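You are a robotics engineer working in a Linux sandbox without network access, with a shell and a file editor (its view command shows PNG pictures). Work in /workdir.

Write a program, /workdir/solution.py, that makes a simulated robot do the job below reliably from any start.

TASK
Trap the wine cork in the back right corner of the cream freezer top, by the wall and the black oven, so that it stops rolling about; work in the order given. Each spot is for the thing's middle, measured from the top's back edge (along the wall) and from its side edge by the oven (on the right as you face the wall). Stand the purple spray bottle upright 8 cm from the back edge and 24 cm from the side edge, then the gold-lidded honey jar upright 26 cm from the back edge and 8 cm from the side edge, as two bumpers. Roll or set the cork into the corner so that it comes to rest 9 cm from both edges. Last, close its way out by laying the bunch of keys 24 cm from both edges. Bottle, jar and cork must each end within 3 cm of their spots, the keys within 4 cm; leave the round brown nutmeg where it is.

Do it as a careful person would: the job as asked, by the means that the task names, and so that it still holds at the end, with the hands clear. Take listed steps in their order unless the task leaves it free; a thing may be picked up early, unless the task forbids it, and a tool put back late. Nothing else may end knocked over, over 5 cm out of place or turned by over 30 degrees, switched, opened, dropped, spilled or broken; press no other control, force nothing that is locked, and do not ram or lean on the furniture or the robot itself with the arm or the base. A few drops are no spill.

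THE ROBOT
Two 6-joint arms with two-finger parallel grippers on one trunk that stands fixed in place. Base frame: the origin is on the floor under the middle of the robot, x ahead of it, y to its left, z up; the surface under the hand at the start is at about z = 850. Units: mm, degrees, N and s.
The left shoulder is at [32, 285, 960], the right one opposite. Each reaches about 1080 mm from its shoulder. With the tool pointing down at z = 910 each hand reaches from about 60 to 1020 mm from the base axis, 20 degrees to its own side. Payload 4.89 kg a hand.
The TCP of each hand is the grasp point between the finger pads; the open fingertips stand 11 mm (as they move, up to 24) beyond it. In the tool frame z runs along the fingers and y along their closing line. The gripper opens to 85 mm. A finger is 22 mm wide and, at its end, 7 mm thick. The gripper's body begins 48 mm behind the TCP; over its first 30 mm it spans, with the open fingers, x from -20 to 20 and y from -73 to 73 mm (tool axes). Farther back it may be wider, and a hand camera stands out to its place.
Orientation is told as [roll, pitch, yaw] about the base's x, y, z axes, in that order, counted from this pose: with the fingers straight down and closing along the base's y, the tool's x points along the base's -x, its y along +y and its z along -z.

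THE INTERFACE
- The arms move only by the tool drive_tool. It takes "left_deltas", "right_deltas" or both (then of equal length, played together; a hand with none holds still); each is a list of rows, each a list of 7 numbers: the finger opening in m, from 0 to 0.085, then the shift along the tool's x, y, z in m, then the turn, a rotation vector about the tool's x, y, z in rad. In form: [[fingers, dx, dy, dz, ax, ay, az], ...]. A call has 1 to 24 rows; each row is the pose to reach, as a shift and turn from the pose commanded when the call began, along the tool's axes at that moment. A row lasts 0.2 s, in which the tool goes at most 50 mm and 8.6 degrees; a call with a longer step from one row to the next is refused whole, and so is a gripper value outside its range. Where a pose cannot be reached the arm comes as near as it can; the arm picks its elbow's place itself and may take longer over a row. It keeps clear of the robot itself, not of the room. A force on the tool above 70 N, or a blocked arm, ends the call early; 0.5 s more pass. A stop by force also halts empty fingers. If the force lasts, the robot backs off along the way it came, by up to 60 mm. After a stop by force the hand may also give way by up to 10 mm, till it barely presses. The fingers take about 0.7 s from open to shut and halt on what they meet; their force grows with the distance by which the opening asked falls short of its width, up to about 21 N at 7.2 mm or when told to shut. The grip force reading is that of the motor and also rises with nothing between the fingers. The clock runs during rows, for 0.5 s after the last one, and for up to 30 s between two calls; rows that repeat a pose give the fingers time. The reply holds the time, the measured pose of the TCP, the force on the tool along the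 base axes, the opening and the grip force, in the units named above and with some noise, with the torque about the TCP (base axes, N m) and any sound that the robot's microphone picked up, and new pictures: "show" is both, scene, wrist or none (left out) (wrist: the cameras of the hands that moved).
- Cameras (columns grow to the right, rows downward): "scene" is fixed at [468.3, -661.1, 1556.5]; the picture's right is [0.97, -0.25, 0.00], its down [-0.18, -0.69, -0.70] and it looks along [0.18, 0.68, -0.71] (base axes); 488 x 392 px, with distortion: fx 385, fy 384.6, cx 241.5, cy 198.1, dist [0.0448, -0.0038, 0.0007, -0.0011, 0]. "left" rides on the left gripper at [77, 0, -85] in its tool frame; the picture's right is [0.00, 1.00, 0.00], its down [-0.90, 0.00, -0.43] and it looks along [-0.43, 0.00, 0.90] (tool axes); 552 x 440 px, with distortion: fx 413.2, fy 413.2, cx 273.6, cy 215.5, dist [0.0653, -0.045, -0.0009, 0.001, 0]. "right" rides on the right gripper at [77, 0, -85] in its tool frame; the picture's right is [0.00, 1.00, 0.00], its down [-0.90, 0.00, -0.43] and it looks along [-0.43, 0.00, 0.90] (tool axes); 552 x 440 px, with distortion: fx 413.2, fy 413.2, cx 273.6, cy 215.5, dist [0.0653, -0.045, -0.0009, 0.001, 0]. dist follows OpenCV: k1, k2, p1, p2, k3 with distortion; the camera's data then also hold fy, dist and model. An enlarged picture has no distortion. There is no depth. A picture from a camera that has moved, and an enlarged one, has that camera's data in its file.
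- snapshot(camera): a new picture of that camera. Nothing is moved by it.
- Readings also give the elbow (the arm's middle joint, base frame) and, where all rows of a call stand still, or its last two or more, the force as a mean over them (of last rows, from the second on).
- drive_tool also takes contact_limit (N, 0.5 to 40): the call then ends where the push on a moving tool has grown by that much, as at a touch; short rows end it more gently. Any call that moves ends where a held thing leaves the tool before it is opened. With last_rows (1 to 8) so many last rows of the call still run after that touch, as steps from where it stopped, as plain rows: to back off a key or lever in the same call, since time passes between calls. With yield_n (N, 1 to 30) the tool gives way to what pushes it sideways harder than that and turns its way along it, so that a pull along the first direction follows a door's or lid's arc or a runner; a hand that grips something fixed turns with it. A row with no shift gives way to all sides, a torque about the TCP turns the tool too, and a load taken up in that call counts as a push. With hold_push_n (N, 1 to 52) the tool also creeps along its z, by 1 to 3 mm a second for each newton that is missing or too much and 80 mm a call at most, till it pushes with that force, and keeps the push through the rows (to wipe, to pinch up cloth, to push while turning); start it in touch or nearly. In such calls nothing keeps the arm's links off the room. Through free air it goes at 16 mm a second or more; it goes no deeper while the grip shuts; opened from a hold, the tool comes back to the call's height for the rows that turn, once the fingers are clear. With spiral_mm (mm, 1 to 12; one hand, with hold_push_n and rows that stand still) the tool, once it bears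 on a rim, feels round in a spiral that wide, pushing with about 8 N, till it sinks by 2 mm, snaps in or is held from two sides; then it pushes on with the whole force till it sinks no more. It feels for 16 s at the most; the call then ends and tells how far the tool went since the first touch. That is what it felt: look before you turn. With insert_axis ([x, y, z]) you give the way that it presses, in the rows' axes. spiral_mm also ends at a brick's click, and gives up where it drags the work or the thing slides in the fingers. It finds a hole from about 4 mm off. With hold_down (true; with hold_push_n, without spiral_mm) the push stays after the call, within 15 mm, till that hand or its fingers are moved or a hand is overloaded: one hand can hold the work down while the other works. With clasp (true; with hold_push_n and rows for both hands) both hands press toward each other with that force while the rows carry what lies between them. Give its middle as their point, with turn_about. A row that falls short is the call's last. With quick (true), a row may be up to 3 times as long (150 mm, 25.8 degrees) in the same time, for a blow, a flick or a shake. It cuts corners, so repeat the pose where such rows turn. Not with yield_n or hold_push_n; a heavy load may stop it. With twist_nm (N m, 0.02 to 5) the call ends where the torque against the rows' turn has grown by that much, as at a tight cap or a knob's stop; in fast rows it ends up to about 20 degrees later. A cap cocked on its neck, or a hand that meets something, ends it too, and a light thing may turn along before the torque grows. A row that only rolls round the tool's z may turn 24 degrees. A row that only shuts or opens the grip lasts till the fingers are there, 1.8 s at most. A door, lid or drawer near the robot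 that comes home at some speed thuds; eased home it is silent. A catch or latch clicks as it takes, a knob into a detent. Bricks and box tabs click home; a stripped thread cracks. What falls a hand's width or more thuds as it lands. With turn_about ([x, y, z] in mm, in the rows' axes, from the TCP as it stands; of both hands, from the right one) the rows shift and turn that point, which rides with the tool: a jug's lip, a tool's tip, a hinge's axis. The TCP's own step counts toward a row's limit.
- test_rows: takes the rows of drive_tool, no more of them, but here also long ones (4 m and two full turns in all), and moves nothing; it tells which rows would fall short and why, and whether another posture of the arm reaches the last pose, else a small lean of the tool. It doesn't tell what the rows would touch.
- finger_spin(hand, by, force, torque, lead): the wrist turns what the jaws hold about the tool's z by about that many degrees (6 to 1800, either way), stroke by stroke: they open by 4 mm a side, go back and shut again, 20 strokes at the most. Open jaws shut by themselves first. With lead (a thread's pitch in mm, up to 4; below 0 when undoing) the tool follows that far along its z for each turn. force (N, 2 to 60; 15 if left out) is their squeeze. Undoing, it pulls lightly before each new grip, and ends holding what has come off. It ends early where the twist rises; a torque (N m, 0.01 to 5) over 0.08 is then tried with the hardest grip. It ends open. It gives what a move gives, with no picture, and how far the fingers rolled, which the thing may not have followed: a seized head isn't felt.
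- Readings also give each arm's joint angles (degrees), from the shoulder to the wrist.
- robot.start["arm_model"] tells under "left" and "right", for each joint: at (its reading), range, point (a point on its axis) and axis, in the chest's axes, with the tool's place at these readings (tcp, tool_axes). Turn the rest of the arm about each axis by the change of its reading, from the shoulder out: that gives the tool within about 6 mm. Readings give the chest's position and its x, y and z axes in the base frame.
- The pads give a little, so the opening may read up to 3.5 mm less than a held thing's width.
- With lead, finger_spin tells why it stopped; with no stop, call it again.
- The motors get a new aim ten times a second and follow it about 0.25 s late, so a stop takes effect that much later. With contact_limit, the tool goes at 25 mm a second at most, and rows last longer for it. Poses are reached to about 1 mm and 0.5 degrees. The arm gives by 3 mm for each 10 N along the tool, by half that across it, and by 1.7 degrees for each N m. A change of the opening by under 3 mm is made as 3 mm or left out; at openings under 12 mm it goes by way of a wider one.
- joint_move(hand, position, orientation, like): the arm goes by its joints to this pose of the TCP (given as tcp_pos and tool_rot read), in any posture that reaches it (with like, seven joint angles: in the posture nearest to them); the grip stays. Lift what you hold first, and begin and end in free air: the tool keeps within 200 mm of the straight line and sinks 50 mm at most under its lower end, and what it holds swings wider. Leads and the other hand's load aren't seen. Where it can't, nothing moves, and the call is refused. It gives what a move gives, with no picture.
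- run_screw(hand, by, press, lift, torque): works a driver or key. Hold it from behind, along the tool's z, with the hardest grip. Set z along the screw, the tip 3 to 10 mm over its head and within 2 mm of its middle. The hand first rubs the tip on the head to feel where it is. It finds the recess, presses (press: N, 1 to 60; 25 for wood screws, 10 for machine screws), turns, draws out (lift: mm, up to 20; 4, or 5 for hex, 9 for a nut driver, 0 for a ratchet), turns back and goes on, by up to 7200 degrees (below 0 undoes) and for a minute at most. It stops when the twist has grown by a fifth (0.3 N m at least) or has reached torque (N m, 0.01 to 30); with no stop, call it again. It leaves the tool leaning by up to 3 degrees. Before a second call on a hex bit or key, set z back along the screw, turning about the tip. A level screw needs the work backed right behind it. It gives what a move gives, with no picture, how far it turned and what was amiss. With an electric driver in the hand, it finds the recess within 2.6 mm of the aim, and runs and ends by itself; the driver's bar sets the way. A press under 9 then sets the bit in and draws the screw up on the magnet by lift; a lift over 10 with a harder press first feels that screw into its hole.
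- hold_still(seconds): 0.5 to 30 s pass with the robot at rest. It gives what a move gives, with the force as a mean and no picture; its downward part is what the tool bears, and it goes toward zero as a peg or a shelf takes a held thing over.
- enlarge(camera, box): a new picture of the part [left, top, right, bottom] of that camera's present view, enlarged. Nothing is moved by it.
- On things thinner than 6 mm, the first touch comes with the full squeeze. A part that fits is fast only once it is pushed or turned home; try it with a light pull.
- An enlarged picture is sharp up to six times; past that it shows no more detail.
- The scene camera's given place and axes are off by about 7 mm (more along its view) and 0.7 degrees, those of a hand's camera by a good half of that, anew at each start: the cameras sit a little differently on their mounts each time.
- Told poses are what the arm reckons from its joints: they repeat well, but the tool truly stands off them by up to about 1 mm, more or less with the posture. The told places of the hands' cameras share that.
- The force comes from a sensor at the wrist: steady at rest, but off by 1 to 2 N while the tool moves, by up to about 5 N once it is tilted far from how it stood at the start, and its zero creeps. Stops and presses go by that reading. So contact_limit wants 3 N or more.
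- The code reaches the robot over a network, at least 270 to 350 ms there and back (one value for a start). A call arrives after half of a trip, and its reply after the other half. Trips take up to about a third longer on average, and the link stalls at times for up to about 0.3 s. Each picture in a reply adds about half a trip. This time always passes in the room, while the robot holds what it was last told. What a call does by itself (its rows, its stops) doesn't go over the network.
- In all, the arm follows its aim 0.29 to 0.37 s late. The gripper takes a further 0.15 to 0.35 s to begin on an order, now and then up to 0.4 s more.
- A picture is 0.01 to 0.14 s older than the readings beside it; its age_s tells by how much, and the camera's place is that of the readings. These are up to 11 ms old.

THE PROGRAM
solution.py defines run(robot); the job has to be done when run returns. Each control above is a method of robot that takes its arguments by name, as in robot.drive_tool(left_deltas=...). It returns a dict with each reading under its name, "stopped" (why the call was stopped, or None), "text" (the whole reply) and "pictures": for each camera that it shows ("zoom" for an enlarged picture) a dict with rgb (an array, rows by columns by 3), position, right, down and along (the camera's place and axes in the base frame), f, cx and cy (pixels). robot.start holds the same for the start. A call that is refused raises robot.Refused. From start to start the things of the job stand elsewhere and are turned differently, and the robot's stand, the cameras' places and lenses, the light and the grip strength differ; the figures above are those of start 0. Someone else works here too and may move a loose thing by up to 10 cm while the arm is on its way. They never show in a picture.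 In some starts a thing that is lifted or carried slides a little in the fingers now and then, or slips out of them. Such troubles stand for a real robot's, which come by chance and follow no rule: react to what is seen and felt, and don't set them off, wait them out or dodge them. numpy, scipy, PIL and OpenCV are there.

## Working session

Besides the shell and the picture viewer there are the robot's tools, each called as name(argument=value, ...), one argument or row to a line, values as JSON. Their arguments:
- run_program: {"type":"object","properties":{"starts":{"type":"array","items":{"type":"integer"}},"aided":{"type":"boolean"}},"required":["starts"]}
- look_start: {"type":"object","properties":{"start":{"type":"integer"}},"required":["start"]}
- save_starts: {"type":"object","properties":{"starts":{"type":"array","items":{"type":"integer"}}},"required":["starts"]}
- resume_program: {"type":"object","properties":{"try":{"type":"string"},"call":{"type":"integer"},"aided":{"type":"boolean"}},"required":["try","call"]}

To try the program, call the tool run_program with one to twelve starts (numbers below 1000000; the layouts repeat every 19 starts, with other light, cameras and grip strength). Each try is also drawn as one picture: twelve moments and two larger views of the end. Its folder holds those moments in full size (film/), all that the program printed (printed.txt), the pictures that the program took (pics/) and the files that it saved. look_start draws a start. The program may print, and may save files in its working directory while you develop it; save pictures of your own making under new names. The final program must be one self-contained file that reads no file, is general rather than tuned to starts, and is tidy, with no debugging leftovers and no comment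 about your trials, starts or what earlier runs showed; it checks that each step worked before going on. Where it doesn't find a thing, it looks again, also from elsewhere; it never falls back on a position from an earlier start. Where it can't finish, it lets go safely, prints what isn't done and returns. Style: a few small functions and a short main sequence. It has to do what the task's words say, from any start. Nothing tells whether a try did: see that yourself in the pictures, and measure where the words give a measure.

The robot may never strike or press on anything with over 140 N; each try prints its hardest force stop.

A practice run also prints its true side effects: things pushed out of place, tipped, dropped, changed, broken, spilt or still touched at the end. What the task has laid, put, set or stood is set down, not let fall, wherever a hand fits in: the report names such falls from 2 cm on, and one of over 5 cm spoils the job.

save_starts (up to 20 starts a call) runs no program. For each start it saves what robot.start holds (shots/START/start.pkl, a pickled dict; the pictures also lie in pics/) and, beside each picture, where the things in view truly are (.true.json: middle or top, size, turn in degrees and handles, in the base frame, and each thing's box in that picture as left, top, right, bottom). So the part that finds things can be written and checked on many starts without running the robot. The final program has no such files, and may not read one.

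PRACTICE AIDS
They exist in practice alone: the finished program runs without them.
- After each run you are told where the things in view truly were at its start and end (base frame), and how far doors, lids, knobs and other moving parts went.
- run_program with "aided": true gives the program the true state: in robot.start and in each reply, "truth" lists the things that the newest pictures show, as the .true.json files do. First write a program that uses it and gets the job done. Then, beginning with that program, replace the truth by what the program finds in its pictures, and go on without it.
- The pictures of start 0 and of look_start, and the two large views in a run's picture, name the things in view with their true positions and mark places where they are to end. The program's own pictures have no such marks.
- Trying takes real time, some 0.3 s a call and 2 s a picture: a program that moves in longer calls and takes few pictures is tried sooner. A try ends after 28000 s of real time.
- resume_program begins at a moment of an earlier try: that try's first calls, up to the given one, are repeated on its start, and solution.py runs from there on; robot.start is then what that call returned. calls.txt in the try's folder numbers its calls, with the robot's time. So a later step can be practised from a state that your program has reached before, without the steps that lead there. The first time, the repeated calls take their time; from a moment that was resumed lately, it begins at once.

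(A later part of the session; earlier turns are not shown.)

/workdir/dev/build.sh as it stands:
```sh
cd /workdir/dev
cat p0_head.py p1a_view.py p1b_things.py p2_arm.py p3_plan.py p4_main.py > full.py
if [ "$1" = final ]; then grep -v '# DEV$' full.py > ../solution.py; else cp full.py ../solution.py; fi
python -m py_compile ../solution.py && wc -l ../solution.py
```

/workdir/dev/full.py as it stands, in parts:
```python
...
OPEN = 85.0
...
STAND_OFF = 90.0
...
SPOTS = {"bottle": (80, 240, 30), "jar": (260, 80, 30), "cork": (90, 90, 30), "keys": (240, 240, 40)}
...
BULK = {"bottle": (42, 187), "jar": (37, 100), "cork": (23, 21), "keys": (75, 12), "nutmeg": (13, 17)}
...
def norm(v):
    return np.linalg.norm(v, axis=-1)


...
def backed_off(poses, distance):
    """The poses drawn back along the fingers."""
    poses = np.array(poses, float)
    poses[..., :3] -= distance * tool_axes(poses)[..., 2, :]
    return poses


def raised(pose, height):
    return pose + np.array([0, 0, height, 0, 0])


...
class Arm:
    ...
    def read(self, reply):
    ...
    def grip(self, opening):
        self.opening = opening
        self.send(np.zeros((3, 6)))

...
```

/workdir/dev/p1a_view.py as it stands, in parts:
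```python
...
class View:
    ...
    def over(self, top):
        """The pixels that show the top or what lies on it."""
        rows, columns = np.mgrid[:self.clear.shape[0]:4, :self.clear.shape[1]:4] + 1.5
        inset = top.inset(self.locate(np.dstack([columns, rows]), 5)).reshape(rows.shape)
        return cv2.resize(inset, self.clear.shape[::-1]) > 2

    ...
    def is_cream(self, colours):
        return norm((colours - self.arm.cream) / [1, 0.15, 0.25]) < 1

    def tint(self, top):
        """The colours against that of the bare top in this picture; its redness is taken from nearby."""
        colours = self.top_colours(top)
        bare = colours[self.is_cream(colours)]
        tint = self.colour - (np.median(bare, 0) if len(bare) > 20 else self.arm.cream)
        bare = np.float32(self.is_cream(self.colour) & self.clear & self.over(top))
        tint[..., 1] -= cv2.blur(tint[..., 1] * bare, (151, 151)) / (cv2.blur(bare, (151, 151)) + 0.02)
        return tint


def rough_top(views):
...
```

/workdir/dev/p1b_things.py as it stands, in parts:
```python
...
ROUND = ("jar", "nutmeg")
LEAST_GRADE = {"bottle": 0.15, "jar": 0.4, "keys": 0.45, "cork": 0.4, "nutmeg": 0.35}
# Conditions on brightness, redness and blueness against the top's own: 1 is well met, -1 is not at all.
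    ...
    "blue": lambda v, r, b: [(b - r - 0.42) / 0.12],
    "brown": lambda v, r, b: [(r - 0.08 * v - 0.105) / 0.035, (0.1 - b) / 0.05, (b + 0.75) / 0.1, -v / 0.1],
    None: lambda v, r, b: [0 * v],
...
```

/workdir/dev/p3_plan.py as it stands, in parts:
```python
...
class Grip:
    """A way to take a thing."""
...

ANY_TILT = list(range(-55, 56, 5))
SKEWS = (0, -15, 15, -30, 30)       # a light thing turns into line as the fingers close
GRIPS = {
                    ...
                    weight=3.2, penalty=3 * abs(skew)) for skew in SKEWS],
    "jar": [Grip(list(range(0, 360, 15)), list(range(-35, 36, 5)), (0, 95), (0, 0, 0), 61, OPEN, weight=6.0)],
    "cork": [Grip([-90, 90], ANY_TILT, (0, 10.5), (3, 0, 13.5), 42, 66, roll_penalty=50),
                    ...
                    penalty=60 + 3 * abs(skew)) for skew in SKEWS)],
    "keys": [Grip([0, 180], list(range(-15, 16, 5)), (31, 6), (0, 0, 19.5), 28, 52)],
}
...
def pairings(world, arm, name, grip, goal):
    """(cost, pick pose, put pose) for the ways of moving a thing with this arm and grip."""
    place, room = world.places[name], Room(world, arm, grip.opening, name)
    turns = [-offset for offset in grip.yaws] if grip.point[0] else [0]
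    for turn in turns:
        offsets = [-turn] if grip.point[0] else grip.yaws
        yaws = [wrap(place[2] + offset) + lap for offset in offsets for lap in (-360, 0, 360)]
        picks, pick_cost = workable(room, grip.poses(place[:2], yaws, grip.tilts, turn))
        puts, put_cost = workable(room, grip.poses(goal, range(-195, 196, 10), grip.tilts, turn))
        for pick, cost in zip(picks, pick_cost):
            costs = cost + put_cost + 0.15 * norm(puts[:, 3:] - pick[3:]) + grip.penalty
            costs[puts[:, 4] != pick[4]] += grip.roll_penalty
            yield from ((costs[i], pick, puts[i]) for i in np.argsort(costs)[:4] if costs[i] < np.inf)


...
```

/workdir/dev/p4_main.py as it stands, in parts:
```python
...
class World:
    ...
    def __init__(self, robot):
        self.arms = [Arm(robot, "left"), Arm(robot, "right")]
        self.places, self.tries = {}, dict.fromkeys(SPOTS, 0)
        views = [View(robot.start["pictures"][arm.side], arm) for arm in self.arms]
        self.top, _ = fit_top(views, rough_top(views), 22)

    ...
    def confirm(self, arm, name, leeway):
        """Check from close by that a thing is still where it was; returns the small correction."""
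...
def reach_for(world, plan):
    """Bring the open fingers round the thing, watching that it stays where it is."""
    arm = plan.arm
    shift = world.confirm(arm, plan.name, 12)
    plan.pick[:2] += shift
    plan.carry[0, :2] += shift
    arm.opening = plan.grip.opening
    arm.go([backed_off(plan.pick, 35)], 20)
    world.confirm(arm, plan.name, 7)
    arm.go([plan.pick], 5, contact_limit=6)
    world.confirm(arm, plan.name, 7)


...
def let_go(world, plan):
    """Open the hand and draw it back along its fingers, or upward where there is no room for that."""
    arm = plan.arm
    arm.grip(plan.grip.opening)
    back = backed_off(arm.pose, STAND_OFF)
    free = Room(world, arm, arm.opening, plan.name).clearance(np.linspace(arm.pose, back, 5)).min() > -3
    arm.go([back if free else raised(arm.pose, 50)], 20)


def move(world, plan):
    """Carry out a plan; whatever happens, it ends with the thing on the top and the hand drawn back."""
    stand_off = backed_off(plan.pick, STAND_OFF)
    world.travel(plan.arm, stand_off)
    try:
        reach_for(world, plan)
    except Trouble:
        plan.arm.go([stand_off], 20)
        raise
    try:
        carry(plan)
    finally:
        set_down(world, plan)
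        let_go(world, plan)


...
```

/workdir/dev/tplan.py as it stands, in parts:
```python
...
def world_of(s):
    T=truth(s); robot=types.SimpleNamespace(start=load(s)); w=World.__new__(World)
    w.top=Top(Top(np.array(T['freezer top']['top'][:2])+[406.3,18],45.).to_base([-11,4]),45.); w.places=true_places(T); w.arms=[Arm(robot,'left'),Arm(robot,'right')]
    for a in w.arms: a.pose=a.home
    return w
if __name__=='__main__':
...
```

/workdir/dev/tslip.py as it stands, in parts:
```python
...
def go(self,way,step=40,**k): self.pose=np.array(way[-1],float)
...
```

View /workdir/dev/sheet.png

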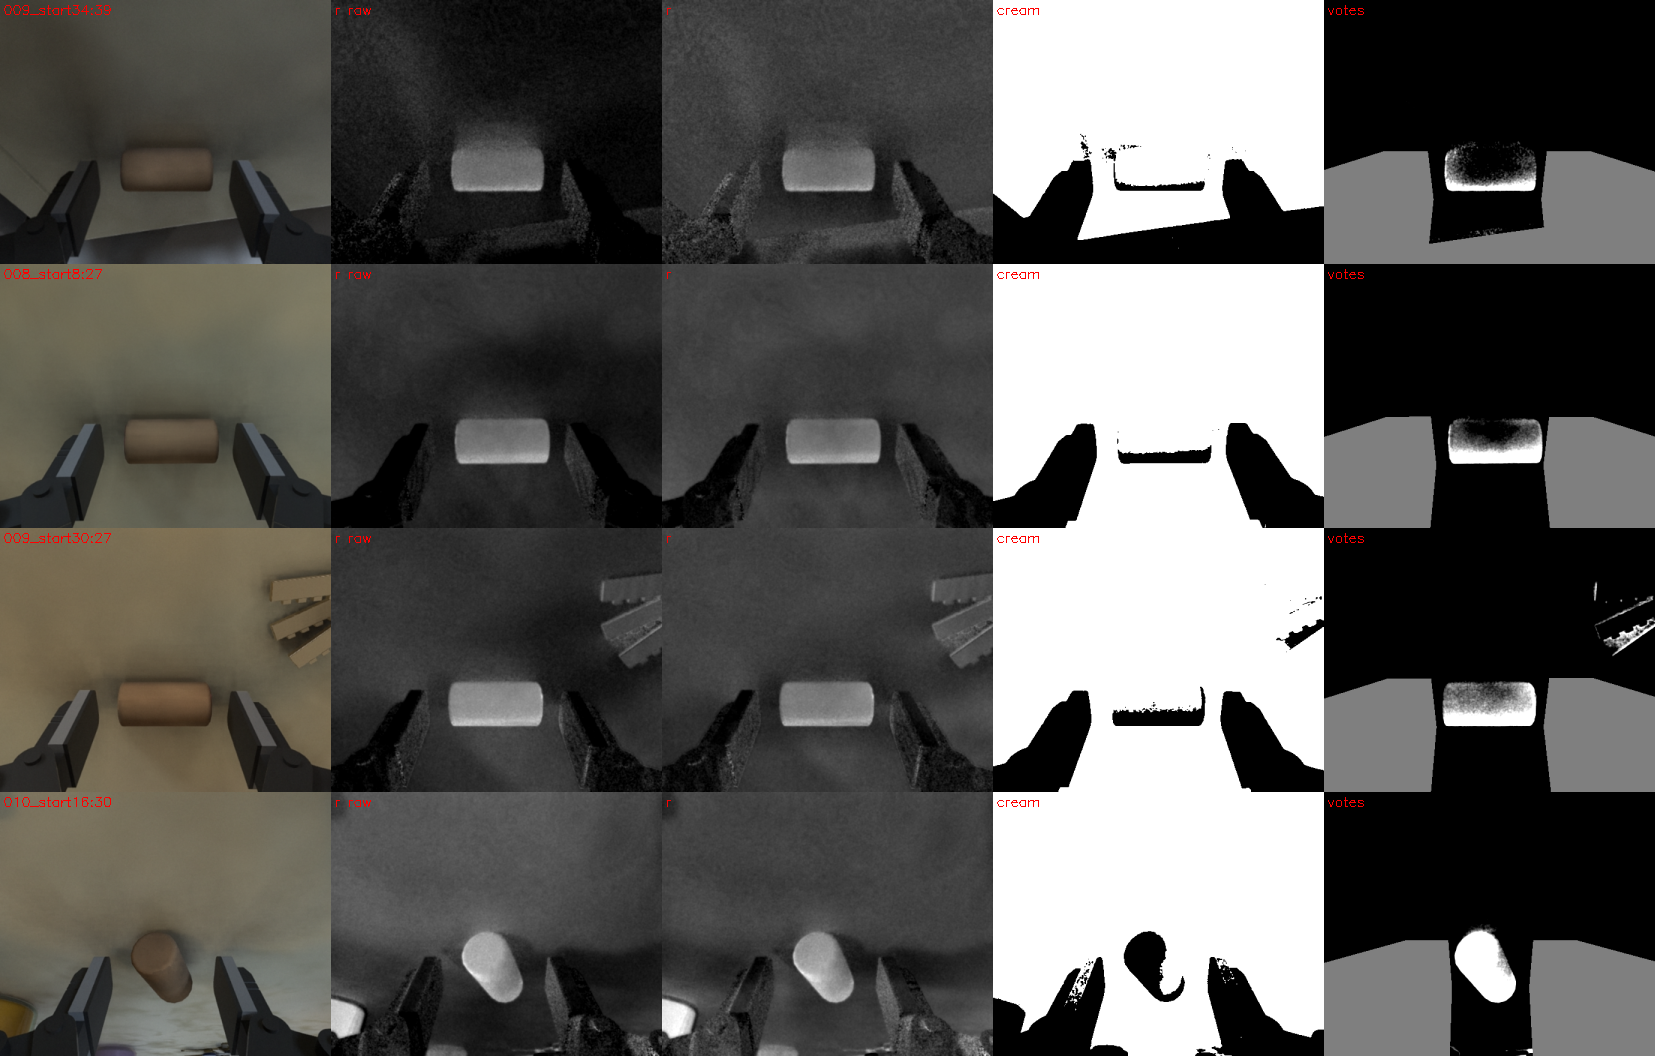

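```bash
cd /workdir/dev; python - <<'E'
def sub(f,a,b):
    s=open(f).read(); assert s.count(a)==1,(f,a,s.count(a)); open(f,'w').write(s.replace(a,b))
sub('p1a_view.py','''        bare = np.float32(self.is_cream(self.colour) & self.clear & self.over(top))
        tint[..., 1] -= cv2.blur(tint[..., 1] * bare, (151, 151)) / (cv2.blur(bare, (151, 151)) + 0.02)
''','''        bare = np.float32(self.is_cream(self.colour) & self.clear & self.over(top))
        for window in ((401, 401), (151, 151)):
            tint[..., 1] -= cv2.blur(tint[..., 1] * bare, window) / (cv2.blur(bare, window) + 0.02)
            bare *= tint[..., 1] < 0.06
''')
E
sh build.sh; time (python treplay.py 0 all & python treplay.py 1 all; wait); python treplay2.py
```

```text
947 ../solution.py
bottle confirm 66 fit pct [0.41 0.51 0.68] low [('08_18:13', 0.41), ('09_20:13', 0.47), ('08_18:12', 0.5), ('10_17:19', 0.5)]
    shift pct [0.9 5.3] high [('09_34:11', 6.1), ('09_26:13', 5.8), ('09_24:11', 5.4), ('08_18:11', 5.3), ('09_20:11', 5.3)]
    moved []
    look 71 [0.37 0.44 0.64] [('09_25:10', 0.37), ('08_10:10', 0.42), ('09_34:10', 0.42), ('10_14:11', 0.43)]
    false [('09_20:32', 0.09, 18), ('09_23:28', 0.08, 15), ('08_3:24', 0.08, 17), ('08_3:24', 0.08, 16), ('09_32:38', 0.04, 16)]
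jar confirm 80 fit pct [0.44 0.7  0.93] low [('09_24:18', 0.44), ('09_24:17', 0.58), ('10_17:28', 0.66), ('09_19:18', 0.69)]
    shift pct [0.8 3.2] high [('10_17:31', 4.0), ('09_24:16', 3.6), ('08_10:16', 3.3), ('09_28:16', 3.3), ('08_3:16', 3.2)]
    moved [('09_30:17', 65, 0.91), ('08_18:17', 75, 0.9), ('09_23:17', 62, 0.91), ('09_25:17', 158, 0.0), ('09_34:21', 81, 0.75)]
    look 72 [0.88 0.91 0.96] [('09_34:47', 0.88), ('09_34:19', 0.89), ('09_34:23', 0.9), ('09_30:35', 0.91)]
    false [('09_31:33', 0.01, 19), ('08_10:45', -0.03, 22), ('09_26:30', -0.08, 27), ('09_26:30', -0.1, 28), ('09_26:33', -0.11, 19)]
keys confirm 60 fit pct [0.42 0.59 0.82] low [('09_34:44', 0.42), ('09_25:32', 0.42), ('09_32:42', 0.58), ('09_34:43', 0.59)]
    shift pct [0.9 3.4] high [('09_28:26', 5.9), ('09_26:26', 3.6), ('09_24:30', 3.6), ('09_31:30', 3.4), ('09_21:26', 3.2)]
    moved []
    look 52 [0.76 0.79 0.84] [('09_21:33', 0.76), ('09_21:29', 0.78), ('09_19:29', 0.79), ('09_20:29', 0.79)]
    false [('10_17:16', 0.82, 42), ('10_17:20', 0.82, 43), ('10_17:20', 0.81, 42), ('10_17:16', 0.81, 42), ('10_17:29', 0.74, 37)]
cork confirm 89 fit pct [0.24 0.72 0.88] low [('09_34:39', 0.24), ('09_34:38', 0.61), ('08_8:27', 0.66), ('08_3:23', 0.69)]
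    shift pct [0.7 3.5] high [('09_34:33', 5.9), ('09_34:37', 5.0), ('09_24:21', 4.2), ('08_18:29', 3.7), ('09_32:36', 3.6)]
    moved [('09_24:22', 57, 0.83), ('10_14:30', 100, 0.0)]
    look 66 [0.69 0.79 0.86] [('08_3:20', 0.69), ('09_24:40', 0.74), ('09_24:28', 0.78), ('09_31:36', 0.79)]
    false [('09_32:14', 0.35, 294), ('09_32:49', 0.32, 295), ('08_18:39', 0.3, 149), ('09_32:27', 0.29, 279), ('08_18:15', 0.2, 143)]
    false [('10_14:39', 0.28, 355), ('10_14:45', 0.15, 294), ('08_18:39', 0.09, 362), ('10_14:47', 0.07, 291), ('10_14:46', 0.02, 232)]
real	2m45.997s
user	5m8.156s
sys	0m1.662s
```

```bash
cd /workdir/dev; python - <<'E'
def sub(f,a,b):
    s=open(f).read(); assert s.count(a)==1,(f,a,s.count(a)); open(f,'w').write(s.replace(a,b))
sub('p1b_things.py','"cork": 0.4, "nutmeg"','"cork": 0.5, "nutmeg"')
sub('p1b_things.py','(r - 0.08 * v - 0.105)','(r - 0.08 * v - 0.098)')
sub('p3_plan.py','''Grip(list(range(0, 360, 15)), list(range(-35, 36, 5)), (0, 95), (0, 0, 0), 61, OPEN, weight=6.0)''','''Grip(range(0, 360, 15), SLIGHT_TILT, (0, 62), (0, 0, 0), 72, OPEN, weight=6.0)''')
sub('p3_plan.py','''Grip([0, 180], list(range(-15, 16, 5)), (31, 6)''','''Grip([0, 180], SLIGHT_TILT, (31, 6)''')
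sub('p3_plan.py','ANY_TILT = list(range(-55, 56, 5))\n','ANY_TILT, SLIGHT_TILT = range(-55, 56, 5), range(-15, 16, 5)\n')
sub('p3_plan.py','''        for pick, cost in zip(picks, pick_cost):
''','''        for earlier in world.picks:     # what has been tried in vain is less likely to work
            pick_cost += 20 * (norm((picks - earlier) * [1, 1, 0, 0.7, 2]) < 15)
        for pick, cost in zip(picks, pick_cost):
''')
sub('p4_main.py','self.places, self.tries = {}, dict.fromkeys(SPOTS, 0)','self.places, self.tries, self.picks = {}, dict.fromkeys(SPOTS, 0), []')
sub('p4_main.py','''    arm.go([backed_off(plan.pick, 35)], 20)
    world.confirm(arm, plan.name, 7)
    arm.go([plan.pick], 5, contact_limit=6)
    world.confirm(arm, plan.name, 7)
''','''    arm.go([backed_off(plan.pick, BULK[plan.name][1] - plan.grip.point[1] + 25)], 20)
    world.confirm(arm, plan.name, 5 + 2 * world.tries[plan.name])
    arm.go([plan.pick], 5, contact_limit=6)
''')
sub('p4_main.py','raised(arm.pose, 50)], 20)','raised(arm.pose, 70)], 20)')
sub('p4_main.py','''    stand_off = backed_off(plan.pick, STAND_OFF)
''','''    stand_off = backed_off(plan.pick, STAND_OFF)
    world.picks.append(plan.pick)
''')
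sub('tplan.py',"    for a in w.arms: a.pose=a.home\n","    w.picks=[]\n    for a in w.arms: a.pose=a.home\n")
E
sh build.sh; python tplan.py | cut -d'|' -f2 | tr '\n' ';'; (timeout 400 python tdisp.py 1 100 > /tmp/d1.txt 2>&1 & timeout 400 python tslip.py 2 200 jar > /tmp/d2.txt 2>&1; wait); wc -l /tmp/d?.txt;  cat /tmp/d1.txt /tmp/d2.txt | grep -v "^[0-9]* ok.*\[\] [0-9]*s" | cut -c1-260; grep -c aside /tmp/d2.txt
```

```text
949 ../solution.py
 jar r c11 g0 t5/5 v2 ; jar r c11 g0 t5/5 v0 ; jar r c1 g0 t0/0 v1 ; jar r c11 g0 t5/5 v0 ; jar r c11 g0 t5/5 v0 ; jar r c11 g0 t5/5 v0 ; jar r c11 g0 t5/5 v1 ; jar r c11 g0 t5/5 v1 ; jar r c11 g0 t5/5 v0 ; jar r c1 g0 t0/0 v1 ; jar r c11 g0 t5/5 v0 ; jar r c11 g0 t5/5 v0 ; jar r c11 g0 t5/5 v0 ; jar r c11 g0 t5/5 v0 ; jar r c1 g0 t0/0 v0 ; jar r c11 g0 t5/5 v1 ; jar r c11 g0 t5/5 v1 ; jar r c11 g0 t5/5 v0 ; jar r c11 g0 t5/5 v2 ;   12 /tmp/d1.txt
  200 /tmp/d2.txt
  212 total
5 FAIL too many moves have gone wrong !keys bottle3 jar cork [ -99. -312.] ['Looking again: there is no way to move the keys.'] 7s
Traceback (most recent call last):
  File "/workdir/dev/tdisp.py", line 27, in <module>
    try: arrange(w); w.park(); res='ok'
         ~~~~~~~^^^
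  File "<string>", line 930, in arrange
  File "<string>", line 831, in next_move
  File "<string>", line 679, in plan_move
  File "<string>", line 661, in pairings
KeyError: 'cork'
0
```

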